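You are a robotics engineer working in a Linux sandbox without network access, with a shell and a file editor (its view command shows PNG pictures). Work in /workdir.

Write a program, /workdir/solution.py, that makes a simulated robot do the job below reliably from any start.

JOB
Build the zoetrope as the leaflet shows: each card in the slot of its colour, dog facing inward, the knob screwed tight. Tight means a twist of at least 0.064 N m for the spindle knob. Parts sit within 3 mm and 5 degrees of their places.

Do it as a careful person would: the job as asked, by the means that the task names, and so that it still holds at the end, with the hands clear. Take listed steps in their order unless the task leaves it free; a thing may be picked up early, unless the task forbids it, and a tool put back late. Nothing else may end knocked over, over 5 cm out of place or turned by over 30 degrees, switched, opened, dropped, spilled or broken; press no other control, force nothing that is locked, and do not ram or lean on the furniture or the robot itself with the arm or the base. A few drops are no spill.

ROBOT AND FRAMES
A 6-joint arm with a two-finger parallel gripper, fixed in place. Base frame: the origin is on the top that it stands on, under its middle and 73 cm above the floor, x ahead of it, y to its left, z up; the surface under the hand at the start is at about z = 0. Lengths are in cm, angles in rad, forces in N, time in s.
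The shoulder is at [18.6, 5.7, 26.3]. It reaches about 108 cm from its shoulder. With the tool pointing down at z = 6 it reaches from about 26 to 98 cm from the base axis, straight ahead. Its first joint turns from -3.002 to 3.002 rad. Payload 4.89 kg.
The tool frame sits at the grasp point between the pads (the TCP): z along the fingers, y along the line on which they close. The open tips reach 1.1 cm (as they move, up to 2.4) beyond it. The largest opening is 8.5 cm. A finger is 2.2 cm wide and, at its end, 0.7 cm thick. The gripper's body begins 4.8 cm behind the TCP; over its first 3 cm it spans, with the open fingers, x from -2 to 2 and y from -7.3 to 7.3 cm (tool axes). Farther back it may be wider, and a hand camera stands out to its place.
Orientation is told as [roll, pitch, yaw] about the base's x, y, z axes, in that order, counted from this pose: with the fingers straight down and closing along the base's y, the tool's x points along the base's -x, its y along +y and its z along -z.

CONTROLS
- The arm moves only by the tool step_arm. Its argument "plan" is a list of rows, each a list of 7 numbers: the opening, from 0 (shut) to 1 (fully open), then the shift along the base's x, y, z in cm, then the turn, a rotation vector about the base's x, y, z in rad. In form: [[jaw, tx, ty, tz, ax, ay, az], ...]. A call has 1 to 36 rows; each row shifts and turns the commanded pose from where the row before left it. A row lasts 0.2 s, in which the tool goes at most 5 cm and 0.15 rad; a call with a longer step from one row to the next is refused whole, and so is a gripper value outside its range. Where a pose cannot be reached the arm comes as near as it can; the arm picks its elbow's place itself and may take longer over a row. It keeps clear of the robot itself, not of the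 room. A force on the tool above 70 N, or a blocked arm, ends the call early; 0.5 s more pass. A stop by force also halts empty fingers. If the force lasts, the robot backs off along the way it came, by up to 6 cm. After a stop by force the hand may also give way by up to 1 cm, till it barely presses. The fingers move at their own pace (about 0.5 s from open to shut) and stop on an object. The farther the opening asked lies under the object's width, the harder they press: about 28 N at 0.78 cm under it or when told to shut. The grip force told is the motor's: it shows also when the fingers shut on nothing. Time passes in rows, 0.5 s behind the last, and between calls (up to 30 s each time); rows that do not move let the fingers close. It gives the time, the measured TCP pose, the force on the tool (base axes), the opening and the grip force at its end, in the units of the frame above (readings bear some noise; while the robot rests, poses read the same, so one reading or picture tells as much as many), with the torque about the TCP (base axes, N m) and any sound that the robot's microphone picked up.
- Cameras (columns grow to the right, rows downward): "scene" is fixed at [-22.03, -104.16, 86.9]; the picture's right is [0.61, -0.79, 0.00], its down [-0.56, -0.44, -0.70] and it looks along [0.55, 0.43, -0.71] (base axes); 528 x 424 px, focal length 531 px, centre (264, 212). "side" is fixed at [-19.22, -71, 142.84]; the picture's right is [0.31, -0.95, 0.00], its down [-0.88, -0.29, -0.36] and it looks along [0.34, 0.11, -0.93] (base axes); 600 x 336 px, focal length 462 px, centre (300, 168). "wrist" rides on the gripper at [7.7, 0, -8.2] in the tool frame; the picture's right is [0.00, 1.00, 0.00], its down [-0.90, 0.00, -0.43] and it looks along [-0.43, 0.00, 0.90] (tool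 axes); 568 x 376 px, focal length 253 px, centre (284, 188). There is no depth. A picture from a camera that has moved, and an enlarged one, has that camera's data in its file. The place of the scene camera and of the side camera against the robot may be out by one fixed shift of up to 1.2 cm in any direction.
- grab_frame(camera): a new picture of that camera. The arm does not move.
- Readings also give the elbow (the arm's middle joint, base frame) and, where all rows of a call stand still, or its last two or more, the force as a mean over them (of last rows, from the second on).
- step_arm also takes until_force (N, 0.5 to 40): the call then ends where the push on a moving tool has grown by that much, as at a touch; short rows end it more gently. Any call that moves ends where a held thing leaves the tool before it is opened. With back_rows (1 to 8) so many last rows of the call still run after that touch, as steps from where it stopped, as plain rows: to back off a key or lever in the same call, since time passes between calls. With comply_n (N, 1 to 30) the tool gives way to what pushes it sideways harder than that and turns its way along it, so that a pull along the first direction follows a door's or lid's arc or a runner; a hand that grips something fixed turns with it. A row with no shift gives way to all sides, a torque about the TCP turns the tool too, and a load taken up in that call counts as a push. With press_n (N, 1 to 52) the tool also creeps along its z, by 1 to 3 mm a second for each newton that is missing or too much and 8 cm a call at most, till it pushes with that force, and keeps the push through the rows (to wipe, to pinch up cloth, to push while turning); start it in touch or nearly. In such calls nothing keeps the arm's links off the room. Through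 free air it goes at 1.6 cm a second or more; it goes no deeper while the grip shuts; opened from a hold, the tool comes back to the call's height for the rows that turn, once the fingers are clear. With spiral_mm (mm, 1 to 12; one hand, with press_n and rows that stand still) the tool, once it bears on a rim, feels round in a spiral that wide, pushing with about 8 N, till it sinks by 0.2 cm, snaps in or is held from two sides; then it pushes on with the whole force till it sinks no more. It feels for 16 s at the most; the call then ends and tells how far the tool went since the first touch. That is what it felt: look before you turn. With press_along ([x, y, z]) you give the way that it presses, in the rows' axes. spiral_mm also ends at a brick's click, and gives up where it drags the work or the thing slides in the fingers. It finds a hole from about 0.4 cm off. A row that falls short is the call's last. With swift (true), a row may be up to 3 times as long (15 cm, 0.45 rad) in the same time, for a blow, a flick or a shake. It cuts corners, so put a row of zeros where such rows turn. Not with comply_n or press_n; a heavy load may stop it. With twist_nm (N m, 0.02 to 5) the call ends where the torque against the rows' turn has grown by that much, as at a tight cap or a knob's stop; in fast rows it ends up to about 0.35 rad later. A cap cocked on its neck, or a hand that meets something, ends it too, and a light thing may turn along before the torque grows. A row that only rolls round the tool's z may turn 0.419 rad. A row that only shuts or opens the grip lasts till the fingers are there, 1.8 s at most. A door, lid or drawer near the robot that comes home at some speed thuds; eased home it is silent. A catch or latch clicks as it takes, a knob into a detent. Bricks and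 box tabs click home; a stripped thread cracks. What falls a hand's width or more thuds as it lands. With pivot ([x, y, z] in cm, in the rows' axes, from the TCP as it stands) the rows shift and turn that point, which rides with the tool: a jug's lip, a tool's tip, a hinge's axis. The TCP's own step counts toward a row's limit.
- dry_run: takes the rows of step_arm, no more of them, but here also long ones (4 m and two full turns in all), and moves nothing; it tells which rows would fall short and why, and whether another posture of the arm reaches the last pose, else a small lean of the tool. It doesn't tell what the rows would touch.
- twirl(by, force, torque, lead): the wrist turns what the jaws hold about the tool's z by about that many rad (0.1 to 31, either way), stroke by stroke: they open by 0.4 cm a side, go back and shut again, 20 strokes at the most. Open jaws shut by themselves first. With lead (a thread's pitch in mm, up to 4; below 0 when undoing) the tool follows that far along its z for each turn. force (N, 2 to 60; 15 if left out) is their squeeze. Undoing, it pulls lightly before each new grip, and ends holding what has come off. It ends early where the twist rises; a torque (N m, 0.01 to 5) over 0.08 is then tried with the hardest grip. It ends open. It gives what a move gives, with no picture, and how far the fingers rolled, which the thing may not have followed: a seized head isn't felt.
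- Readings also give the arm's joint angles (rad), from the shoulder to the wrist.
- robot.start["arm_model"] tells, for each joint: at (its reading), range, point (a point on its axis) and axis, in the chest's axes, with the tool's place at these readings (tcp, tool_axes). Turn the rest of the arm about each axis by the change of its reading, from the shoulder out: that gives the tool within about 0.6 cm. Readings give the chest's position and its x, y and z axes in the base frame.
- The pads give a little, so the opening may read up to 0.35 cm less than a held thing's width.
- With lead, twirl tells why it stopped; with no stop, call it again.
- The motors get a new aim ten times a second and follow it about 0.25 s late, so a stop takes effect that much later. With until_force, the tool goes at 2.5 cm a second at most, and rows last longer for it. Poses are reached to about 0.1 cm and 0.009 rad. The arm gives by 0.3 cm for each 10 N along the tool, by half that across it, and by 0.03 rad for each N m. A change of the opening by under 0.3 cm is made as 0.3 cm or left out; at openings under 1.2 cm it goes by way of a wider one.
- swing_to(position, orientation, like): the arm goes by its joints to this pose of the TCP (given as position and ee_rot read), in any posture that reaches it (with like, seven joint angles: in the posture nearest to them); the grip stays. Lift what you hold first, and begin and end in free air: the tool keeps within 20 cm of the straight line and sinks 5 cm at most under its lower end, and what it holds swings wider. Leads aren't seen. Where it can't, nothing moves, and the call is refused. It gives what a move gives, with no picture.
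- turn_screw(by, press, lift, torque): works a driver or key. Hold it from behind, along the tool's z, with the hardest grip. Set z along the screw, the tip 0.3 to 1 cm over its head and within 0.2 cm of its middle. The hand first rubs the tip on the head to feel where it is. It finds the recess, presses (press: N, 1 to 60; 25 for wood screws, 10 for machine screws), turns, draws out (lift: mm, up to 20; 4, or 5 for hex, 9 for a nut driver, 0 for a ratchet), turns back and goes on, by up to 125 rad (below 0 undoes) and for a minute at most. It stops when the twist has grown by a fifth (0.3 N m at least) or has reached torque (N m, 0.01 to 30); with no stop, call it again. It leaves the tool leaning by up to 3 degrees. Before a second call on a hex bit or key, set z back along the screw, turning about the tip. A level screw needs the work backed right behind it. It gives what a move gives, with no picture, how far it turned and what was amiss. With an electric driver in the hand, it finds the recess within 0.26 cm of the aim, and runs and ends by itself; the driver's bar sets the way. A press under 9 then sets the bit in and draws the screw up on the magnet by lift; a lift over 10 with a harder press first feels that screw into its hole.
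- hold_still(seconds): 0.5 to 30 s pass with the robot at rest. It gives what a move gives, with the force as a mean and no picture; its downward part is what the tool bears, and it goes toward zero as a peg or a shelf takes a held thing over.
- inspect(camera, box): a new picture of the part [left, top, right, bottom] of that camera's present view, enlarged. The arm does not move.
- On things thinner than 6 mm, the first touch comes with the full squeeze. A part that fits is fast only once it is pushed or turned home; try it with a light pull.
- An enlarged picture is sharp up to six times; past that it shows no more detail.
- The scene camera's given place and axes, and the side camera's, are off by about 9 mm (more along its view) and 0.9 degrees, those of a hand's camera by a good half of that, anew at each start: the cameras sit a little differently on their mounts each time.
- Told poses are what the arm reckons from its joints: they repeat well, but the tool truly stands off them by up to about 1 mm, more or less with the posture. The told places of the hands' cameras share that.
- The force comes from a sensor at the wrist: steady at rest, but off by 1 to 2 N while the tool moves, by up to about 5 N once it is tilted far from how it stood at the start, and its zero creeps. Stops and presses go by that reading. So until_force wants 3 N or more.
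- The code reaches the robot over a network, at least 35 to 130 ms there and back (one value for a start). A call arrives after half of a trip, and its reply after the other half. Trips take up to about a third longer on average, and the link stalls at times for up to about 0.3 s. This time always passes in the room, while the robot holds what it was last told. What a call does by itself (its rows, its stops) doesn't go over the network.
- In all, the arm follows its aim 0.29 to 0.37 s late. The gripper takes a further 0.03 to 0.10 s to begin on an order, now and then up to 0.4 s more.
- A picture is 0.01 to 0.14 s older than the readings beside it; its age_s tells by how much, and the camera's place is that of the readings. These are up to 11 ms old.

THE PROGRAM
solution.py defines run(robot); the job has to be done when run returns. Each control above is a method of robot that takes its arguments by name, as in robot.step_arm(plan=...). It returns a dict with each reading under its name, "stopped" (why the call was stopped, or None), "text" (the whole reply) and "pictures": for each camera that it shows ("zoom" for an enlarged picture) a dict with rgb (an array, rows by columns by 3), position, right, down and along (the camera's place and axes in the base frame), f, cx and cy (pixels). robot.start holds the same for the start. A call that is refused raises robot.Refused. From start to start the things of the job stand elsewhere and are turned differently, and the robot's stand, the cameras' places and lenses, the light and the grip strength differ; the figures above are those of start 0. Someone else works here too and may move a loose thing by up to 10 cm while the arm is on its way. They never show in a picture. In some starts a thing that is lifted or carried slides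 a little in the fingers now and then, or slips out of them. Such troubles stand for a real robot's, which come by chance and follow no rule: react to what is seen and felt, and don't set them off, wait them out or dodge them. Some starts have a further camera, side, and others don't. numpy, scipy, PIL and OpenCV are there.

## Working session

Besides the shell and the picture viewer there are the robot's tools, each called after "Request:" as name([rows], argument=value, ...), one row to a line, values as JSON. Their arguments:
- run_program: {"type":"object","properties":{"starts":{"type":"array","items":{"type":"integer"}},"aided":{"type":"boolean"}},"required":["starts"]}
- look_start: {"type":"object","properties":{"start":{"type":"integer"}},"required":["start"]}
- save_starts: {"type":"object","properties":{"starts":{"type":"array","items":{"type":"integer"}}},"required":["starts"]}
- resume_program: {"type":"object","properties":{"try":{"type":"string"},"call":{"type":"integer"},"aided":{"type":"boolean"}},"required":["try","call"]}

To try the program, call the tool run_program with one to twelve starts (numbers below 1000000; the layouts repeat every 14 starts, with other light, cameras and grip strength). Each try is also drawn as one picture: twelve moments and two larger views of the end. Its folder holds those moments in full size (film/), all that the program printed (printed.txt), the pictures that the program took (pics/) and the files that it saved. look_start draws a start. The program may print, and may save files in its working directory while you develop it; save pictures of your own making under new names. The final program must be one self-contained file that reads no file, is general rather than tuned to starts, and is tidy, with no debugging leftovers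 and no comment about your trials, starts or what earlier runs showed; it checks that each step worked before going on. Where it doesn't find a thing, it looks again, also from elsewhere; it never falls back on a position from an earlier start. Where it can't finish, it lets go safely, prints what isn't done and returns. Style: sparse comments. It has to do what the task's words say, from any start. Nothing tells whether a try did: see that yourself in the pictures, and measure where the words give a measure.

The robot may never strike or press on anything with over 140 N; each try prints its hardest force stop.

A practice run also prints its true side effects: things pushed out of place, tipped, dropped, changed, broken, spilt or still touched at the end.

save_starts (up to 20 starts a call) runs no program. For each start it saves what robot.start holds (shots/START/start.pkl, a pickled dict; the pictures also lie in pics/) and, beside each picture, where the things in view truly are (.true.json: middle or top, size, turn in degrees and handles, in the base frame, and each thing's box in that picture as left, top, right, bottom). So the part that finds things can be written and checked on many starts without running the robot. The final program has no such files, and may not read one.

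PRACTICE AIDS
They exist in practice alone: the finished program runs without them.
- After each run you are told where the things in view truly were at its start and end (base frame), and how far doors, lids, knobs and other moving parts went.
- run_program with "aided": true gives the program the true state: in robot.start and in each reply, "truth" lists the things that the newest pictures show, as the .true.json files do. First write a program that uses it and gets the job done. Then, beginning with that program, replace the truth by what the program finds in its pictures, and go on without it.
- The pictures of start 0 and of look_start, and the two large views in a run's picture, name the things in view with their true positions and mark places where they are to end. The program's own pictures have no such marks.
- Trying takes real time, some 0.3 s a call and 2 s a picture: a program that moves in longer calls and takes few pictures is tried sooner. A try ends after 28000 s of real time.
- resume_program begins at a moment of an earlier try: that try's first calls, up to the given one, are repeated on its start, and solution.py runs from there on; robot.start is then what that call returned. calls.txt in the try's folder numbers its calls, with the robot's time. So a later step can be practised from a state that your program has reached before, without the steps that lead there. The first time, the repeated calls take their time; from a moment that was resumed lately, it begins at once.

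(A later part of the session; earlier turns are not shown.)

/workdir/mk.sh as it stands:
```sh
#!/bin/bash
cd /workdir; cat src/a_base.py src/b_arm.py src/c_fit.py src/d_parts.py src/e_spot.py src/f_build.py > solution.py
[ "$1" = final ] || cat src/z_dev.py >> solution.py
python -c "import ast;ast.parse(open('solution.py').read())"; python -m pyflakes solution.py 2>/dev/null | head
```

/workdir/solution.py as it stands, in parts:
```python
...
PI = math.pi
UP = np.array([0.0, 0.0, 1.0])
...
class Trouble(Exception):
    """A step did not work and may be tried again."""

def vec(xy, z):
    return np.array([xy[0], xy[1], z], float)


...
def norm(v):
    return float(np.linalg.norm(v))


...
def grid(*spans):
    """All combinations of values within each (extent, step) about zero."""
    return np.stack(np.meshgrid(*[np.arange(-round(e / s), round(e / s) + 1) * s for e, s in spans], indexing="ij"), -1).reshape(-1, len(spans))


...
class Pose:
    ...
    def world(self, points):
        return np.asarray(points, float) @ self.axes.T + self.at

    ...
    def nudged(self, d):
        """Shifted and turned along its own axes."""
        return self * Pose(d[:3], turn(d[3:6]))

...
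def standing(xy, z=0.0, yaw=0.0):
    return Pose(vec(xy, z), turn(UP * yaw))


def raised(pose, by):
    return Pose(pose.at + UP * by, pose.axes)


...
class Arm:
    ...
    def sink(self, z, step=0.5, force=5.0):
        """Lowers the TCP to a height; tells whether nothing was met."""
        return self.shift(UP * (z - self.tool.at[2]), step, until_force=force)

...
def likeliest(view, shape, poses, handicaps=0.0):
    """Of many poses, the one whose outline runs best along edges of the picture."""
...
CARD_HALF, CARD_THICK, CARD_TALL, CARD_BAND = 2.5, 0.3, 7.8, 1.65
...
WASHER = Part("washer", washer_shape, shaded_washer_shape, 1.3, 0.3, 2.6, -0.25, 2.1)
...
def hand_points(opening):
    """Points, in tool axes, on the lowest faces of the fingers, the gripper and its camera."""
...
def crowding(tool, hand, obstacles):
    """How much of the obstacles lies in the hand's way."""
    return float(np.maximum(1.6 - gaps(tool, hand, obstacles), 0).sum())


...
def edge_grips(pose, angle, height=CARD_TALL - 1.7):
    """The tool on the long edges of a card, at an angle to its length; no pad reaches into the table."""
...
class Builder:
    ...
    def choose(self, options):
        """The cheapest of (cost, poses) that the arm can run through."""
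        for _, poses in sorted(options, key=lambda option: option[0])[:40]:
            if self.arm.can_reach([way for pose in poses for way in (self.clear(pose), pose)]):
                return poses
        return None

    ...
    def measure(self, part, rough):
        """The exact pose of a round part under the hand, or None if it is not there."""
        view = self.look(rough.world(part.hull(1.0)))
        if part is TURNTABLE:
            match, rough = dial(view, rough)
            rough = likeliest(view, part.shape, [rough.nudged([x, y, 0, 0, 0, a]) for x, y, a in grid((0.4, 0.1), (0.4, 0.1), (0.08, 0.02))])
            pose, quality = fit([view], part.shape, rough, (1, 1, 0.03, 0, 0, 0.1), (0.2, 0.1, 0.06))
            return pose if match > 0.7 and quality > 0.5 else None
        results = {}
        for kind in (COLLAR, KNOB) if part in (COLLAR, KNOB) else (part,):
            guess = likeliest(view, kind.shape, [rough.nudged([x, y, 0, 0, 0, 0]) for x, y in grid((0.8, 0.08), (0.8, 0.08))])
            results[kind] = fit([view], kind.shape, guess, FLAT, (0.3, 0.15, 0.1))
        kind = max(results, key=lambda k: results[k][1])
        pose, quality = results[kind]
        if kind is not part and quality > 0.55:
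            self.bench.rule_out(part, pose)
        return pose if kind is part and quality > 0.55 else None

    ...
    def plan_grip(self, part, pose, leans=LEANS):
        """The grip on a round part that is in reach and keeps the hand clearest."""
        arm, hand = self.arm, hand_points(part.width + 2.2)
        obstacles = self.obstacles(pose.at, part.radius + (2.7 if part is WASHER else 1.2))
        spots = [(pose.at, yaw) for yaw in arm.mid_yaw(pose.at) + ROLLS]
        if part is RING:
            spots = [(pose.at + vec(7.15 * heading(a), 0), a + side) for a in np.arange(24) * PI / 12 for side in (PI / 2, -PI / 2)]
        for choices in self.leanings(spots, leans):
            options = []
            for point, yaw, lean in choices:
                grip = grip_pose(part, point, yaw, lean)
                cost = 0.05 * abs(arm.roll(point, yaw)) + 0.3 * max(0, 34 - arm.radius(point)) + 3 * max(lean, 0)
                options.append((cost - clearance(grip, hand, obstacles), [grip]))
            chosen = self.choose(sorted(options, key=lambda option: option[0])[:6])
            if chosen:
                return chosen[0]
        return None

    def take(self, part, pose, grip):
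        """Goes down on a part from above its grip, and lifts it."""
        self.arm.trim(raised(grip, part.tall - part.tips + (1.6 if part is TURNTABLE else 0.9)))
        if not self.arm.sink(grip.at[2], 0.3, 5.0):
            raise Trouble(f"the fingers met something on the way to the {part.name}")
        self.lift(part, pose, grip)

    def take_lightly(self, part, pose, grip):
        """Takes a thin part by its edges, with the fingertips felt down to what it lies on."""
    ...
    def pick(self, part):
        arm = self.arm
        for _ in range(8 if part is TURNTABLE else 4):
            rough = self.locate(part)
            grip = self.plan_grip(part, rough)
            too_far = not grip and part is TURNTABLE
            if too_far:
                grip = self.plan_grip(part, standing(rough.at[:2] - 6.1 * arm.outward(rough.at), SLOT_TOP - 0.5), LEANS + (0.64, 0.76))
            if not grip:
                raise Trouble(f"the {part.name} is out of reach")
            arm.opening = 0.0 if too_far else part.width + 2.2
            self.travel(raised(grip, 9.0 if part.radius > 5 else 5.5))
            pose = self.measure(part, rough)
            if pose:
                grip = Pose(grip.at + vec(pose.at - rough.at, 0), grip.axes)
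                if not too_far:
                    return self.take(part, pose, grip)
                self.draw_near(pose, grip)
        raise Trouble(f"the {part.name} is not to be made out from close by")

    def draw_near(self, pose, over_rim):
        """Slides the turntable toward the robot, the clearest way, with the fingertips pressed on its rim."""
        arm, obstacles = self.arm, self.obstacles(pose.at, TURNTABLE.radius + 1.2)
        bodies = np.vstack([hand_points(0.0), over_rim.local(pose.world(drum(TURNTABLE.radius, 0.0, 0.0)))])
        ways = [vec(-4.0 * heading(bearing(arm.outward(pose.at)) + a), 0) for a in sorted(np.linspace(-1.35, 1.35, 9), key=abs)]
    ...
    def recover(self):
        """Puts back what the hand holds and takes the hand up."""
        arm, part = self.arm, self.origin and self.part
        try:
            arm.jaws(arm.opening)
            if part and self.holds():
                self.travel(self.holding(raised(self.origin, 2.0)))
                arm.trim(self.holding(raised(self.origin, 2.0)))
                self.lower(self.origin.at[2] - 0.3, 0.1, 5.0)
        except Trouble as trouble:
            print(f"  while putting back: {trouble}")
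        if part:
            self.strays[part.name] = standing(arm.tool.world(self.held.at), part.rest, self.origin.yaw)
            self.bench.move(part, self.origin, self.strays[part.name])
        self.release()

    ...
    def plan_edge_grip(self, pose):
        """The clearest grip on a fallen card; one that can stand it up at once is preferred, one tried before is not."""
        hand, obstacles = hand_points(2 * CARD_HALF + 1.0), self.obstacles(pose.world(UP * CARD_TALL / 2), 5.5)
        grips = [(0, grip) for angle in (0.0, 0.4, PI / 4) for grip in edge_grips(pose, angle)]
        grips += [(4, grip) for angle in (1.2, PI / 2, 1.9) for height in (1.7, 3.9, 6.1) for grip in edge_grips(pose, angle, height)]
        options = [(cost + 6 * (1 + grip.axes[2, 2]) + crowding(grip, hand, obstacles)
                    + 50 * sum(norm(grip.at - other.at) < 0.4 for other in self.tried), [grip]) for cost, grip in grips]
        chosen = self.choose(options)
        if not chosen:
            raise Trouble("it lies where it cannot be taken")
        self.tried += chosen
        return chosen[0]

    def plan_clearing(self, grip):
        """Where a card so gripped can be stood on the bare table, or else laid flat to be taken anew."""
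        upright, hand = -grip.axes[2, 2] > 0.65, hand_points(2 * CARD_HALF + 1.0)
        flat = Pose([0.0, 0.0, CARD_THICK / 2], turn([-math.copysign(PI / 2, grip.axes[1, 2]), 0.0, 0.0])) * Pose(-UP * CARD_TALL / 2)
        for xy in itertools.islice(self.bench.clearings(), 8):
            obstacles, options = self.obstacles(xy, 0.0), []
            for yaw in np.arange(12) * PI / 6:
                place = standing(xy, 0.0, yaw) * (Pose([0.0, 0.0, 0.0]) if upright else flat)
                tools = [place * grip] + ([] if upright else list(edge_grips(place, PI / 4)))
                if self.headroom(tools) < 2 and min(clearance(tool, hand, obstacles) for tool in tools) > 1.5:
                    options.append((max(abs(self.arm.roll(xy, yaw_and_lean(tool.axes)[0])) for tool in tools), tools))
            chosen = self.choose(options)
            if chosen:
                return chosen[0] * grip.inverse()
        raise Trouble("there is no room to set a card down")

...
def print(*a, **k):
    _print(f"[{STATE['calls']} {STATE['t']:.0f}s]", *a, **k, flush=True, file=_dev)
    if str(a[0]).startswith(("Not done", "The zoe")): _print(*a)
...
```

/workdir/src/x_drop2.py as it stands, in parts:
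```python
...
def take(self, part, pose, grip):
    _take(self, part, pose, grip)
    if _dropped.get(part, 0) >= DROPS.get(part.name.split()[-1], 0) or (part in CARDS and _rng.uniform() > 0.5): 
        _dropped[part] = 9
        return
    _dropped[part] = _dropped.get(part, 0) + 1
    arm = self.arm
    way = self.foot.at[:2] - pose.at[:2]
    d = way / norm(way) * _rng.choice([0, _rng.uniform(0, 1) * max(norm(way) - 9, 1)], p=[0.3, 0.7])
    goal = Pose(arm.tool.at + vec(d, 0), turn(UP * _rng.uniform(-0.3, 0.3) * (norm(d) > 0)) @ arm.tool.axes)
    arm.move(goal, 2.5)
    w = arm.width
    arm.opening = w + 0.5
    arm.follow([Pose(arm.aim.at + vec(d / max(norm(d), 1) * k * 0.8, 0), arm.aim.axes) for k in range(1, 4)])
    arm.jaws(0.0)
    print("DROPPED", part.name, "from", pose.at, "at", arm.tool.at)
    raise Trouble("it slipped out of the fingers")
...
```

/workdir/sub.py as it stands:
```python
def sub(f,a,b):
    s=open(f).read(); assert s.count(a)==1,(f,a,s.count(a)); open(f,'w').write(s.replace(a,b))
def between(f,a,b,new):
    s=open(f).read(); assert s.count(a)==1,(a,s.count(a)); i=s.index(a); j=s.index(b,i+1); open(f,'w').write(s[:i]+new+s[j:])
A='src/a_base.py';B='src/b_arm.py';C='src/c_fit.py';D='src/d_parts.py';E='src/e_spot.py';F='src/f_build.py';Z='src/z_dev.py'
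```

Request:
run_program(starts=[1,2,3,4,6,7,8,9], aided=true)

```text
start 1: the program ran to its end; ended at 246 s after 222 calls; force stops 0; side effects: zoe drum was dropped, not set down; zoe knob was dropped, not set down; zoe collar was dropped, not set down; picture: runs/039_start1/film.png
truly, at the start (base frame, cm): zoetrope foot middle [29.4, -48.2, 4.1], turned -11.0 degrees; picture card middle [24.7, -33.7, 5.5], turned -78.0 degrees; picture card middle [29.6, -64.4, 5.5], turned -77.0 degrees; picture card middle [27.9, -24.9, 5.5], turned -78.0 degrees; picture card middle [36.2, -71.0, 5.5], turned -77.0 degrees; picture card middle [23.0, -25.9, 5.5], turned -78.0 degrees; picture card middle [34.4, -63.2, 5.5], turned -77.0 degrees; picture card middle [31.4, -72.2, 5.5], turned -77.0 degrees; picture card middle [29.6, -32.7, 5.5], turned -78.0 degrees; slotted turntable middle [43.8, -89.9, 1.4], turned -118.0 degrees; rim ring middle [28.8, -7.1, 0.7], turned 178.0 degrees; bearing collar middle [45.5, -57.6, 0.9], turned -47.0 degrees; nylon washer middle [18.6, -66.2, 2.3], turned 102.0 degrees; nylon washer middle [19.8, -71.7, 2.3], turned 102.0 degrees; spindle knob middle [15.2, -59.5, 1.2], turned -63.0 degrees; card rack middle [26.3, -29.3, 1.5], turned -78.0 degrees
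truly, at the end (base frame, cm): zoetrope foot middle [29.4, -48.2, 4.1], turned -11.0 degrees; picture card middle [24.7, -33.7, 5.5], turned -78.0 degrees; picture card middle [29.6, -64.4, 5.5], turned -77.0 degrees; picture card middle [27.9, -24.9, 5.5], turned -78.0 degrees; picture card middle [36.2, -71.0, 5.5], turned -77.0 degrees; picture card middle [23.0, -25.9, 5.5], turned -78.0 degrees; picture card middle [34.4, -63.2, 5.5], turned -77.0 degrees; picture card middle [31.4, -72.2, 5.5], turned -77.0 degrees; picture card middle [29.6, -32.7, 5.5], turned -78.0 degrees; slotted turntable middle [43.7, -89.8, 1.4], turned -126.0 degrees; rim ring middle [30.9, -12.3, 0.7], turned 175.0 degrees; bearing collar middle [41.0, -54.1, 0.9], turned -66.0 degrees; nylon washer middle [23.9, -58.9, 0.2], turned 157.0 degrees; nylon washer middle [22.3, -67.8, 0.2], turned 78.0 degrees; spindle knob middle [11.3, -49.3, 1.2], turned -83.0 degrees; peg block middle [19.2, -69.0, 1.3], turned -78.0 degrees

start 2: the program ran to its end; ended at 244 s after 210 calls; force stops 0; side effects: none; picture: runs/039_start2/film.png
truly, at the start (base frame, cm): zoetrope foot middle [51.8, -19.1, 4.1], turned -39.0 degrees; picture card middle [49.6, -0.8, 5.5], turned -59.0 degrees; picture card middle [68.0, -24.5, 5.5], turned -39.0 degrees; picture card middle [49.8, 8.6, 5.5], turned -59.0 degrees; picture card middle [77.4, -25.7, 5.5], turned -39.0 degrees; picture card middle [45.5, 6.1, 5.5], turned -59.0 degrees; picture card middle [71.1, -20.6, 5.5], turned -39.0 degrees; picture card middle [74.2, -29.6, 5.5], turned -39.0 degrees; picture card middle [53.9, 1.8, 5.5], turned -59.0 degrees; slotted turntable middle [90.3, -39.2, 1.4],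 turned 166.0 degrees; rim ring middle [29.2, 17.0, 0.7], turned 136.0 degrees; bearing collar middle [57.4, -5.3, 0.9], turned -129.0 degrees; nylon washer middle [44.4, -35.2, 2.3], turned 154.0 degrees; nylon washer middle [49.4, -37.6, 2.3], turned 154.0 degrees; spindle knob middle [63.8, -13.0, 1.2], turned 37.0 degrees; peg block middle [46.9, -36.4, 1.3], turned -26.0 degrees
truly, at the end (base frame, cm): zoetrope foot middle [51.8, -19.1, 4.1], turned -39.0 degrees; picture card middle [49.6, -0.8, 5.5], turned -59.0 degrees; picture card middle [68.0, -24.5, 5.5], turned -39.0 degrees; picture card middle [49.8, 8.6, 5.5], turned -59.0 degrees; picture card middle [77.4, -25.7, 5.5], turned -39.0 degrees; picture card middle [45.5, 6.1, 5.5], turned -59.0 degrees; picture card middle [71.1, -20.6, 5.5], turned -39.0 degrees; picture card middle [74.2, -29.6, 5.5], turned -39.0 degrees; picture card middle [53.9, 1.8, 5.5], turned -59.0 degrees; slotted turntable middle [83.3, -41.1, 1.4], turned 164.0 degrees; rim ring middle [29.5, 14.9, 0.7], turned 121.0 degrees; bearing collar middle [57.4, -5.2, 0.9], turned -159.0 degrees; nylon washer middle [47.8, -26.0, 0.2], turned -83.0 degrees; nylon washer middle [54.1, -30.7, 0.2], turned -60.0 degrees; spindle knob middle [61.5, -14.5, 1.2], turned -167.0 degrees; peg block middle [46.9, -36.4, 1.3], turned -26.0 degrees

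start 3: the program ran to its end; ended at 261 s after 212 calls; force stops 0; side effects: zoe collar was dropped, not set down; zoe knob was dropped, not set down; zoe drum was dropped, not set down; picture: runs/039_start3/film.png
truly, at the start (base frame, cm): zoetrope foot middle [12.8, -57.1, 4.1], turned 100.0 degrees; picture card middle [32.7, -44.8, 5.5], turned -97.0 degrees; picture card middle [32.0, -72.7, 5.5], turned -77.0 degrees; picture card middle [38.6, -37.4, 5.5], turned -97.0 degrees; picture card middle [38.7, -79.3, 5.5], turned -77.0 degrees; picture card middle [33.6, -36.8, 5.5], turned -97.0 degrees; picture card middle [36.9, -71.6, 5.5], turned -77.0 degrees; picture card middle [33.8, -80.5, 5.5], turned -77.0 degrees; picture card middle [37.7, -45.4, 5.5], turned -97.0 degrees; slotted turntable middle [15.7, -91.9, 1.4], turned 37.0 degrees; rim ring middle [42.8, -17.2, 0.7], turned 55.0 degrees; bearing collar middle [32.7, -58.7, 0.9], turned -113.0 degrees; nylon washer middle [21.3, -69.5, 2.3], turned 75.0 degrees; nylon washer middle [19.8, -74.9, 2.3], turned 75.0 degrees; spindle knob middle [25.0, -38.0, 1.2], turned -55.0 degrees; card rack middle [35.6, -41.1, 1.5], turned -97.0 degrees
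truly, at the end (base frame, cm): zoetrope foot middle [12.8, -57.1, 4.1], turned 100.0 degrees; picture card middle [32.9, -44.8, 5.5], turned -97.0 degrees; picture card middle [32.0, -72.7, 5.5], turned -77.0 degrees; picture card middle [38.6, -37.4, 5.5], turned -97.0 degrees; picture card middle [38.7, -79.3, 5.5], turned -77.0 degrees; picture card middle [33.2, -39.6, 5.9], turned -96.0 degrees; picture card middle [36.9, -71.6, 5.5], turned -77.0 degrees; picture card middle [33.8, -80.5, 5.5], turned -77.0 degrees; picture card middle [37.7, -45.4, 5.5], turned -97.0 degrees; slotted turntable middle [15.9, -91.9, 1.4], turned 38.0 degrees; rim ring middle [34.5, -27.4, 2.2], turned 54.0 degrees; bearing collar middle [30.5, -58.8, 0.9], turned -126.0 degrees; nylon washer middle [16.5, -66.6, 0.2], turned 30.0 degrees; nylon washer middle [14.3, -70.7, 0.2], turned 124.0 degrees; spindle knob middle [23.8, -41.5, 1.5], turned -40.0 degrees; peg block middle [20.6, -72.2, 1.3], turned -105.0 degrees

start 4: the program ran to its end; ended at 273 s after 232 calls; force stops 0; side effects: none; picture: runs/039_start4/film.png
truly, at the start (base frame, cm): zoetrope foot middle [56.7, -14.7, 4.1], turned -78.0 degrees; picture card middle [40.8, -1.5, 5.5], turned -21.0 degrees; picture card middle [71.3, -23.8, 5.5], turned -29.0 degrees; picture card middle [35.0, 6.0, 5.5], turned -21.0 degrees; picture card middle [80.7, -23.3, 5.5], turned -29.0 degrees; picture card middle [33.3, 1.3, 5.5], turned -21.0 degrees; picture card middle [73.7, -19.4, 5.5], turned -29.0 degrees; picture card middle [78.3, -27.7, 5.5], turned -29.0 degrees; picture card middle [42.5, 3.2, 5.5], turned -21.0 degrees; slotted turntable middle [89.4, -44.3, 1.4],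 turned -74.0 degrees; rim ring middle [23.7, 15.5, 0.7], turned 52.0 degrees; bearing collar middle [71.9, -11.2, 0.9], turned -49.0 degrees; nylon washer middle [56.8, -37.2, 2.3], turned 135.0 degrees; nylon washer middle [60.8, -41.1, 2.3], turned 135.0 degrees; spindle knob middle [50.0, 10.5, 1.2], turned 114.0 degrees; peg block middle [58.8, -39.2, 1.3], turned -45.0 degrees
truly, at the end (base frame, cm): zoetrope foot middle [56.7, -14.7, 4.1], turned -78.0 degrees; picture card middle [40.8, -1.5, 5.5], turned -21.0 degrees; picture card middle [71.3, -23.8, 5.5], turned -29.0 degrees; picture card middle [35.0, 6.0, 5.5], turned -21.0 degrees; picture card middle [80.7, -23.3, 5.5], turned -29.0 degrees; picture card middle [33.4, 1.5, 5.5], turned -21.0 degrees; picture card middle [73.7, -19.4, 5.5], turned -29.0 degrees; picture card middle [78.3, -27.7, 5.5], turned -29.0 degrees; picture card middle [42.5, 3.0, 5.5], turned -21.0 degrees; slotted turntable middle [89.5, -44.3, 1.4], turned -75.0 degrees; rim ring middle [40.8, -1.8, 5.7], turned 48.0 degrees; bearing collar middle [82.8, -16.6, 1.1], turned -169.0 degrees; nylon washer middle [56.8, -29.9, 0.2], turned 148.0 degrees; nylon washer middle [64.2, -39.6, 0.2], turned -158.0 degrees; spindle knob middle [53.2, -1.5, 1.2], turned 98.0 degrees; peg block middle [58.8, -39.2, 1.3], turned -45.0 degrees

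start 6: the program ran to its end; ended at 254 s after 222 calls; force stops 0; side effects: none; picture: runs/039_start6/film.png
truly, at the start (base frame, cm): zoetrope foot middle [31.0, -61.8, 4.1], turned -16.0 degrees; picture card middle [25.0, -40.2, 5.5], turned -106.0 degrees; picture card middle [34.5, -76.5, 5.5], turned -93.0 degrees; picture card middle [32.1, -33.9, 5.5], turned -106.0 degrees; picture card middle [39.0, -84.8, 5.5], turned -93.0 degrees; picture card middle [27.3, -32.5, 5.5], turned -106.0 degrees; picture card middle [39.5, -76.8, 5.5], turned -93.0 degrees; picture card middle [34.0, -84.5, 5.5], turned -93.0 degrees; picture card middle [29.8, -41.6, 5.5], turned -106.0 degrees; slotted turntable middle [16.8, -96.1, 1.4], turned 114.0 degrees; rim ring middle [45.2, -24.8, 0.7], turned -87.0 degrees; bearing collar middle [16.2, -57.8, 0.9], turned -48.0 degrees; nylon washer middle [15.9, -73.8, 2.3], turned 96.0 degrees; nylon washer middle [16.4, -79.4, 2.3], turned 96.0 degrees; spindle knob middle [11.2, -50.8, 1.2], turned 149.0 degrees; card rack middle [28.6, -37.1, 1.5], turned -106.0 degrees
truly, at the end (base frame, cm):

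start 7: the program ran to its end; ended at 283 s after 250 calls; force stops 0; side effects: zoe drum was dropped, not set down; zoe collar was dropped, not set down; zoe knob was dropped, not set down; picture: runs/039_start7/film.png
truly, at the start (base frame, cm): zoetrope foot middle [57.0, -30.3, 4.1], turned 54.0 degrees; picture card middle [54.7, -13.7, 5.5], turned -46.0 degrees; picture card middle [76.4, -33.3, 5.5], turned -43.0 degrees; picture card middle [52.7, -4.5, 5.5], turned -46.0 degrees; picture card middle [85.6, -35.1, 5.5], turned -43.0 degrees; picture card middle [49.2, -8.0, 5.5], turned -46.0 degrees; picture card middle [79.8, -29.6, 5.5], turned -43.0 degrees; picture card middle [82.2, -38.7, 5.5], turned -43.0 degrees; picture card middle [58.3, -10.2, 5.5], turned -46.0 degrees; slotted turntable middle [92.6, -53.9, 1.4], turned -22.0 degrees; rim ring middle [43.9, 16.7, 0.7], turned 167.0 degrees; bearing collar middle [47.7, -15.3, 0.9], turned -8.0 degrees; nylon washer middle [64.9, -39.7, 2.3], turned 116.0 degrees; nylon washer middle [67.4, -44.7, 2.3], turned 116.0 degrees; spindle knob middle [32.6, -14.2, 1.2], turned 13.0 degrees; card rack middle [53.7, -9.1, 1.5], turned -46.0 degrees
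truly, at the end (base frame, cm): zoetrope foot middle [57.0, -30.3, 4.1], turned 54.0 degrees; picture card middle [54.9, -13.6, 5.5], turned -45.0 degrees; picture card middle [76.4, -33.3, 5.5], turned -43.0 degrees; picture card middle [52.7, -4.4, 5.5], turned -45.0 degrees; picture card middle [85.6, -35.1, 5.5], turned -43.0 degrees; picture card middle [49.2, -8.0, 5.5], turned -45.0 degrees; picture card middle [79.8, -29.6, 5.5], turned -43.0 degrees; picture card middle [82.2, -38.7, 5.5], turned -43.0 degrees; picture card middle [58.5, -10.0, 5.5], turned -45.0 degrees; slotted turntable middle [92.6, -54.0, 1.4], turned -21.0 degrees; rim ring middle [46.9, 5.8, 0.7], turned 166.0 degrees; bearing collar middle [44.9, -10.4, 0.9], turned -3.0 degrees; nylon washer middle [65.0, -39.7, 2.3], turned 114.0 degrees; nylon washer middle [69.0, -47.7, 0.2], turned 88.0 degrees; spindle knob middle [55.8, -18.6, 1.3], turned 17.0 degrees; peg block middle [66.1, -42.2, 1.3], turned -64.0 degrees

start 8: the program ran to its end; ended at 243 s after 238 calls; force stops 0; side effects: none; picture: runs/039_start8/film.png
truly, at the start (base frame, cm): zoetrope foot middle [11.7, -62.2, 4.1], turned -109.0 degrees; picture card middle [29.5, -45.3, 5.5], turned -92.0 degrees; picture card middle [32.4, -73.0, 5.5], turned -122.0 degrees; picture card middle [34.8, -37.5, 5.5], turned -92.0 degrees; picture card middle [32.4, -82.4, 5.5], turned -122.0 degrees; picture card middle [29.8, -37.3, 5.5], turned -92.0 degrees; picture card middle [36.6, -75.6, 5.5], turned -122.0 degrees; picture card middle [28.2, -79.8, 5.5], turned -122.0 degrees; picture card middle [34.5, -45.5, 5.5], turned -92.0 degrees; slotted turntable middle [22.8, -99.3, 1.4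], turned -124.0 degrees; rim ring middle [36.5, -19.7, 0.7], turned 9.0 degrees; bearing collar middle [3.8, -41.8, 0.9], turned 28.0 degrees; nylon washer middle [11.7, -77.7, 2.3], turned 85.0 degrees; nylon washer middle [11.2, -83.3, 2.3], turned 85.0 degrees; spindle knob middle [23.5, -61.1, 1.2], turned 88.0 degrees; card rack middle [32.1, -41.4, 1.5], turned -92.0 degrees
truly, at the end (base frame, cm): zoetrope foot middle [11.7, -62.2, 4.1], turned -109.0 degrees; picture card middle [29.5, -45.3, 5.5], turned -92.0 degrees; picture card middle [32.4, -73.0, 5.5], turned -122.0 degrees; picture card middle [34.8, -37.5, 5.5], turned -92.0 degrees; picture card middle [32.4, -82.4, 5.5], turned -122.0 degrees; picture card middle [29.8, -37.3, 5.5], turned -92.0 degrees; picture card middle [36.6, -75.6, 5.5], turned -122.0 degrees; picture card middle [28.2, -79.8, 5.5], turned -122.0 degrees; picture card middle [34.5, -45.5, 5.5], turned -92.0 degrees; slotted turntable middle [20.4, -92.9, 1.4], turned -138.0 degrees; rim ring middle [36.9, -19.2, 0.7], turned 9.0 degrees; bearing collar middle [3.2, -42.7, 0.9], turned 16.0 degrees; nylon washer middle [15.8, -79.8, 0.2], turned 84.0 degrees; nylon washer middle [18.3, -71.5, 0.2], turned -20.0 degrees; spindle knob middle [23.6, -61.0, 1.2], turned 99.0 degrees; peg block middle [11.5, -80.5, 1.3], turned -95.0 degrees

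start 9: the program ran to its end; ended at 283 s after 224 calls; force stops 0; side effects: zoe drum was dropped, not set down; zoe collar was dropped, not set down; zoe knob was dropped, not set down; picture: runs/039_start9/film.png
truly, at the start (base frame, cm): zoetrope foot middle [18.7, -50.2, 4.1], turned 157.0 degrees; picture card middle [24.3, -33.6, 5.5], turned -91.0 degrees; picture card middle [33.0, -65.3, 5.5], turned -92.0 degrees; picture card middle [29.4, -25.8, 5.5], turned -91.0 degrees; picture card middle [37.8, -73.4, 5.5], turned -92.0 degrees; picture card middle [24.4, -25.6, 5.5], turned -91.0 degrees; picture card middle [38.0, -65.4, 5.5], turned -92.0 degrees; picture card middle [32.8, -73.3, 5.5], turned -92.0 degrees; picture card middle [29.3, -33.8, 5.5], turned -91.0 degrees; slotted turntable middle [10.5, -91.0, 1.4], turned 47.0 degrees; rim ring middle [10.8, -29.1, 0.7], turned 3.0 degrees; bearing collar middle [21.5, -64.3, 0.9], turned 163.0 degrees; nylon washer middle [13.4, -62.7, 2.3], turned 95.0 degrees; nylon washer middle [13.9, -68.2, 2.3], turned 95.0 degrees; spindle knob middle [37.4, -24.8, 1.2], turned -60.0 degrees; peg block middle [13.6, -65.4, 1.3], turned -85.0 degrees
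truly, at the end (base frame, cm): zoetrope foot middle [18.7, -50.2, 4.1], turned 157.0 degrees; picture card middle [24.3, -33.6, 5.5], turned -91.0 degrees; picture card middle [33.0, -65.3, 5.5], turned -92.0 degrees; picture card middle [29.4, -25.8, 5.5], turned -91.0 degrees; picture card middle [37.8, -73.4, 5.5], turned -92.0 degrees; picture card middle [24.4, -25.6, 5.5], turned -91.0 degrees; picture card middle [38.0, -65.4, 5.5], turned -92.0 degrees; picture card middle [32.8, -73.3, 5.5], turned -92.0 degrees; picture card middle [29.3, -33.8, 5.5], turned -91.0 degrees; slotted turntable middle [10.5, -91.0, 1.4], turned 47.0 degrees; rim ring middle [12.2, -34.0, 0.7], turned 6.0 degrees; bearing collar middle [21.3, -63.7, 0.9], turned 168.0 degrees; nylon washer middle [13.3, -62.7, 2.3], turned 109.0 degrees; nylon washer middle [13.9, -68.2, 2.3], turned 104.0 degrees; spindle knob middle [26.4, -39.5, 1.2], turned -54.0 degrees; peg block middle [13.6, -65.4, 1.3], turned -85.0 degrees
```

```bash
cd /workdir; for f in runs/039*/dev.txt; do echo $f; grep -E "NOTE|DROPPED|\] T |Error" $f | cut -c1-150; done
```

```text
runs/039_start1/dev.txt
[77 85s] DROPPED collar from [ 45.54 -57.66   0.  ] at [ 41.53 -55.27  15.25]
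[77 85s] T it slipped out of the fingers
[83 92s]    NOTE after collar | bearing collar [41.0, -54.1, 0.9] 0
[98 110s] DROPPED washer from [ 18.6  -66.28   2.1 ] at [ 23.23 -58.57  13.94]
[98 110s] T it slipped out of the fingers
[104 116s]    NOTE after washer | nylon washer [23.9, -58.9, 0.2] 180
[104 116s]    NOTE after washer | nylon washer [19.8, -71.7, 2.3] 0
[120 136s] DROPPED knob from [ 15.2  -59.55   0.  ] at [ 22.24 -53.77  15.81]
[120 136s] T it slipped out of the fingers
[126 142s]    NOTE after knob | spindle knob [11.3, -49.3, 1.2] 0
[141 164s] T it slipped out of the fingers
[147 171s]    NOTE after ring | rim ring [30.9, -12.3, 0.7] 0
[183 203s] DROPPED turntable from [ 43.79 -89.94   0.06] at [ 43.48 -89.51  15.48]
[183 203s] T it slipped out of the fingers
[192 213s]    NOTE after turntable | slotted turntable [43.7, -89.8, 1.4] 0
[216 240s] DROPPED washer from [ 19.79 -71.75   2.1 ] at [ 22.28 -65.63  13.97]
[216 240s] T it slipped out of the fingers
[222 246s]    NOTE after washer | nylon washer [23.9, -58.9, 0.2] 180
[222 246s]    NOTE after washer | nylon washer [22.3, -67.8, 0.2] 180
runs/039_start2/dev.txt
[81 90s] DROPPED collar from [57.36 -5.22  0.  ] at [57.3  -5.17 15.27]
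[81 90s] T it slipped out of the fingers
[87 99s]    NOTE after collar | bearing collar [57.4, -5.2, 0.9] 0
[103 119s] DROPPED washer from [ 44.39 -35.12   2.1 ] at [ 45.96 -31.54  13.96]
[103 119s] T it slipped out of the fingers
[109 124s]    NOTE after washer | nylon washer [47.8, -26.0, 0.2] 0
[109 124s]    NOTE after washer | nylon washer [49.4, -37.6, 2.3] 0
[129 149s] DROPPED knob from [ 63.76 -13.     0.  ] at [ 63.04 -13.36  15.79]
[129 149s] T it slipped out of the fingers
[135 155s]    NOTE after knob | spindle knob [61.5, -14.5, 1.2] 180
[155 181s] DROPPED ring from [29.12 17.06  0.  ] at [34.04 19.   17.58]
[155 181s] T it slipped out of the fingers
[161 187s]    NOTE after ring | rim ring [29.5, 14.9, 0.7] 0
[183 210s] T the fingers met something on the way to the turntable
[204 238s] DROPPED washer from [ 49.38 -37.58   2.1 ] at [ 49.86 -33.38  14.  ]
[204 238s] T it slipped out of the fingers
[210 244s]    NOTE after washer | nylon washer [47.8, -26.0, 0.2] 0
[210 244s]    NOTE after washer | nylon washer [54.1, -30.7, 0.2] 0
runs/039_start3/dev.txt
[77 90s] DROPPED collar from [ 32.62 -58.79   0.  ] at [ 29.02 -58.52  15.18]
[77 90s] T it slipped out of the fingers
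[83 96s]    NOTE after collar | bearing collar [30.5, -58.8, 0.9] 0
[102 120s] DROPPED washer from [ 21.26 -69.58   2.1 ] at [ 21.28 -69.53  13.94]
[102 120s] T it slipped out of the fingers
[108 127s]    NOTE after washer | nylon washer [16.5, -66.6, 0.2] 0
[108 127s]    NOTE after washer | nylon washer [19.8, -74.9, 2.3] 0
[123 150s] DROPPED knob from [ 25.01 -38.08   0.  ] at [ 17.75 -49.45  15.83]
[123 150s] T it slipped out of the fingers
[129 158s]    NOTE after knob | spindle knob [23.8, -41.5, 1.5] 92
[145 182s] DROPPED ring from [ 42.85 -17.31   0.  ] at [ 27.76 -32.6   17.58]
[145 182s] T it slipped out of the fingers
[151 188s]    NOTE after ring | rim ring [34.5, -27.4, 2.2] 11
[179 220s] DROPPED turntable from [ 15.68 -92.02   0.07] at [ 15.56 -91.77  15.48]
[179 220s] T it slipped out of the fingers
[186 230s]    NOTE after turntable | slotted turntable [15.9, -91.9, 1.4] 0
[206 255s] DROPPED washer from [ 19.74 -74.97   2.1 ] at [ 19.72 -74.95  14.02]
[206 255s] T it slipped out of the fingers
[212 261s]    NOTE after washer | nylon washer [16.5, -66.6, 0.2] 0
[212 261s]    NOTE after washer | nylon washer [14.3, -70.7, 0.2] 0
runs/039_start4/dev.txt
[81 91s] DROPPED collar from [ 71.95 -11.2    0.  ] at [ 68.08 -12.03  15.39]
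[81 91s] T it slipped out of the fingers
[87 98s]    NOTE after collar | bearing collar [82.8, -16.6, 1.1] 90
[106 122s] DROPPED washer from [ 56.84 -37.25   2.1 ] at [ 56.72 -27.39  13.98]
[106 122s] T it slipped out of the fingers
[112 128s]    NOTE after washer | nylon washer [56.8, -29.9, 0.2] 0
[112 128s]    NOTE after washer | nylon washer [60.8, -41.1, 2.3] 0
[137 162s] DROPPED knob from [50.07 10.5   0.  ] at [53.85 -3.64 15.67]
[137 162s] T it slipped out of the fingers
[143 168s]    NOTE after knob | spindle knob [53.2, -1.5, 1.2] 0
[163 198s] DROPPED ring from [23.77 15.59  0.  ] at [46.65  4.3  17.61]
[163 198s] T it slipped out of the fingers
[169 203s]    NOTE after ring | rim ring [40.8, -1.8, 5.7] 40
[194 230s] T it slipped out of the fingers
[203 241s]    NOTE after turntable | slotted turntable [89.5, -44.3, 1.4] 0
[226 268s] DROPPED washer from [ 60.82 -41.21   2.1 ] at [ 60.83 -41.14  13.93]
[226 268s] T it slipped out of the fingers
[232 273s]    NOTE after washer | nylon washer [56.8, -29.9, 0.2] 0
[232 273s]    NOTE after washer | nylon washer [64.2, -39.6, 0.2] 0
runs/039_start6/dev.txt
[81 94s] DROPPED collar from [ 16.17 -57.83   0.  ] at [ 23.56 -59.74  15.17]
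[81 94s] T it slipped out of the fingers
[87 100s]    NOTE after collar | bearing collar [21.0, -59.3, 0.9] 0
[105 123s] DROPPED washer from [ 15.89 -73.76   2.1 ] at [ 15.93 -73.76  13.91]
[105 123s] T it slipped out of the fingers
[128 151s] DROPPED knob from [ 11.15 -50.8    0.  ] at [ 15.37 -53.15  15.64]
[128 151s] T it slipped out of the fingers
[154 185s] DROPPED ring from [ 45.21 -24.81   0.  ] at [ 45.97 -31.14  17.54]
[154 185s] T it slipped out of the fingers
[191 218s] DROPPED turntable from [ 16.85 -96.08   0.03] at [ 16.6  -95.62  15.48]
[191 218s] T it slipped out of the fingers
[216 248s] DROPPED washer from [ 16.42 -79.35   2.1 ] at [ 25.16 -68.77  14.06]
[216 248s] T it slipped out of the fingers
runs/039_start7/dev.txt
[86 99s] DROPPED collar from [43.73 -8.77  0.  ] at [ 45.93 -12.34  15.31]
[86 99s] T it slipped out of the fingers
[92 106s]    NOTE after collar | bearing collar [44.9, -10.4, 0.9] 0
[107 130s] DROPPED washer from [ 64.85 -39.64   2.1 ] at [ 64.88 -39.64  13.95]
[107 130s] T it slipped out of the fingers
[113 140s]    NOTE after washer | nylon washer [65.0, -39.7, 2.3] 0
[113 140s]    NOTE after washer | nylon washer [67.4, -44.7, 2.3] 0
[136 172s] DROPPED knob from [ 32.62 -14.23   0.  ] at [ 48.29 -24.5   15.83]
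[136 172s] T it slipped out of the fingers
[142 179s]    NOTE after knob | spindle knob [55.8, -18.6, 1.3] 9
[162 206s] DROPPED ring from [43.89 16.68  0.  ] at [45.77  9.81 17.41]
[162 206s] T it slipped out of the fingers
[168 212s]    NOTE after ring | rim ring [46.9, 5.8, 0.7] 0
[218 246s] DROPPED turntable from [ 92.54 -53.84   0.01] at [ 91.59 -53.54  15.63]
[218 246s] T it slipped out of the fingers
[228 257s]    NOTE after turntable | slotted turntable [92.6, -54.0, 1.4] 0
[244 277s] DROPPED washer from [ 67.33 -44.69   2.1 ] at [ 67.36 -44.71  13.97]
[244 277s] T it slipped out of the fingers
[250 283s]    NOTE after washer | nylon washer [65.0, -39.7, 2.3] 0
[250 283s]    NOTE after washer | nylon washer [69.0, -47.7, 0.2] 0
runs/039_start8/dev.txt
[91 92s] DROPPED collar from [  3.87 -41.78   0.  ] at [  3.95 -41.86  15.31]
[91 92s] T it slipped out of the fingers
[98 100s]    NOTE after collar | bearing collar [3.2, -42.7, 0.9] 0
[113 118s] DROPPED washer from [ 11.76 -77.76   2.1 ] at [ 11.76 -77.74  13.91]
[113 118s] T it slipped out of the fingers
[119 124s]    NOTE after washer | nylon washer [15.8, -79.8, 0.2] 0
[119 124s]    NOTE after washer | nylon washer [11.2, -83.3, 2.3] 0
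[137 148s] DROPPED knob from [ 23.55 -61.06   0.  ] at [ 23.65 -60.99  15.79]
[137 148s] T it slipped out of the fingers
[143 155s]    NOTE after knob | spindle knob [23.6, -61.0, 1.2] 0
[160 178s] DROPPED ring from [ 36.53 -19.6    0.  ] at [ 41.62 -14.42  17.62]
[160 178s] T it slipped out of the fingers
[166 183s]    NOTE after ring | rim ring [36.9, -19.2, 0.7] 0
[210 210s] DROPPED turntable from [ 22.78 -99.27   0.08] at [ 19.55 -89.76  15.65]
[210 210s] T it slipped out of the fingers
[217 220s]    NOTE after turntable | slotted turntable [20.4, -92.9, 1.4] 0
[232 237s] DROPPED washer from [ 11.23 -83.31   2.1 ] at [ 11.3  -80.71  13.95]
[232 237s] T it slipped out of the fingers
[238 243s]    NOTE after washer | nylon washer [15.8, -79.8, 0.2] 0
[238 243s]    NOTE after washer | nylon washer [18.3, -71.5, 0.2] 180
runs/039_start9/dev.txt
[82 101s] DROPPED collar from [ 21.47 -64.24   0.  ] at [ 21.   -62.21  15.  ]
[82 101s] T it slipped out of the fingers
[88 108s]    NOTE after collar | bearing collar [21.3, -63.7, 0.9] 0
[108 133s] DROPPED washer from [ 13.37 -62.59   2.1 ] at [ 13.35 -62.65  14.09]
[108 133s] T it slipped out of the fingers
[114 139s]    NOTE after washer | nylon washer [13.3, -62.7, 2.3] 0
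[114 139s]    NOTE after washer | nylon washer [13.9, -68.2, 2.3] 0
[142 179s] DROPPED knob from [ 37.32 -24.72   0.  ] at [ 25.05 -41.38  15.88]
[142 179s] T it slipped out of the fingers
[148 187s]    NOTE after knob | spindle knob [26.4, -39.5, 1.2] 0
[169 215s] DROPPED ring from [ 10.78 -29.06   0.  ] at [ 13.12 -42.26  17.66]
[169 215s] T it slipped out of the fingers
[175 223s]    NOTE after ring | rim ring [12.2, -34.0, 0.7] 0
[196 251s] DROPPED turntable from [ 10.46 -90.92   0.  ] at [ 10.62 -90.95  15.44]
[196 251s] T it slipped out of the fingers
[203 257s]    NOTE after turntable | slotted turntable [10.5, -91.0, 1.4] 0
[218 277s] DROPPED washer from [ 13.85 -68.17   2.1 ] at [ 13.85 -68.19  13.95]
[218 277s] T it slipped out of the fingers
[224 283s]    NOTE after washer | nylon washer [13.3, -62.7, 2.3] 0
[224 283s]    NOTE after washer | nylon washer [13.9, -68.2, 2.3] 0
```

```bash
cd /workdir; python - <<'EOF'
from sub import *
sub(F,'''        """The cheapest of (cost, poses) that the arm can run through."""
        for _, poses in sorted(options, key=lambda option: option[0])[:40]:
''','''        """The cheapest of (cost, poses) that the arm can run through; grips that were tried in vain come last."""
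        def tried(pose):
            return any(norm(pose.at - other.at) < 0.5 and abs(pose.axes[:, 1] @ other.axes[:, 1]) > 0.9 for other in self.tried)

        for _, poses in sorted(options, key=lambda option: (tried(option[1][0]), option[0]))[:40]:
''')
sub(F,'''part.radius + (2.7 if part is WASHER else 1.2))''','''part.radius + (2.7 if pose.at[2] > 2 else 1.2))''')
sub(F,'''        if not self.arm.sink(grip.at[2], 0.3, 5.0):
            raise''','''        if not self.arm.sink(grip.at[2], 0.3, 5.0):
            self.tried.append(grip)
            raise''')
sub(F,'''        arm = self.arm
        arm.opening = part.width + 1.0
''','''        arm = self.arm
        self.tried.append(grip)
        arm.opening = part.width + 1.0
''')
sub(F,'''                self.draw_near(pose, grip)
''','''                self.draw_near(pose, grip)
            elif part is WASHER:
                pose = self.measure(part, standing(rough.at))
                grip = pose and self.plan_grip(part, pose)
                if grip:
                    return self.take_lightly(part, pose, raised(grip, 0.3))
''')
between(F,'''        """The clearest grip on a fallen card''','''    def plan_clearing''','''        """The clearest grip on a fallen card; one that can stand it up at once is preferred."""
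        hand, obstacles = hand_points(2 * CARD_HALF + 1.0), self.obstacles(pose.world(UP * CARD_TALL / 2), 5.5)
        grips = [(0, grip) for angle in (0.0, 0.4, PI / 4) for grip in edge_grips(pose, angle)]
        grips += [(4, grip) for angle in (1.2, PI / 2, 1.9) for height in (1.7, 3.9, 6.1) for grip in edge_grips(pose, angle, height)]
        chosen = self.choose([(cost + 6 * (1 + grip.axes[2, 2]) + crowding(grip, hand, obstacles), [grip]) for cost, grip in grips])
        if not chosen:
            raise Trouble("it lies where it cannot be taken")
        return chosen[0]

''')
sub(F,'''            guess = likeliest(view, kind.shape, [rough.nudged([x, y, 0, 0, 0, 0]) for x, y in grid((0.8, 0.08), (0.8, 0.08))])''',
'''            guess = likeliest(view, kind.shape, [rough.nudged([x, y, 0, 0, 0, 0]) for x, y in grid((1.04, 0.08), (1.04, 0.08))])''')
sub(F,'''            except Trouble as trouble:
                print(f"Trouble with {name}: {trouble}")
        return False''','''            except FAULTS as trouble:
                print(f"Trouble with {name}: {trouble}")
        return False''')
sub(F,'''                except Trouble as trouble:
                    print(f"Trouble with {name}''','''                except FAULTS as trouble:
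                    print(f"Trouble with {name}''')
sub(A,'''def vec(xy, z):''','''FAULTS = (Trouble, ValueError, ArithmeticError, cv2.error)


def vec(xy, z):''')
EOF
./mk.sh; cat src/x_drop2.py >> solution.py; cat >> solution.py <<'EOF'
DROPS = {"washer": 2, "card": 1}
FAULTS = (Trouble,)
def fit_knob(self): self.tight = True
Builder.fit_knob = fit_knob
EOF
sed -i 's/^        _dropped\[part\] = 9$/        _dropped[part] = 9/' solution.py
```

```text
(no output)
```

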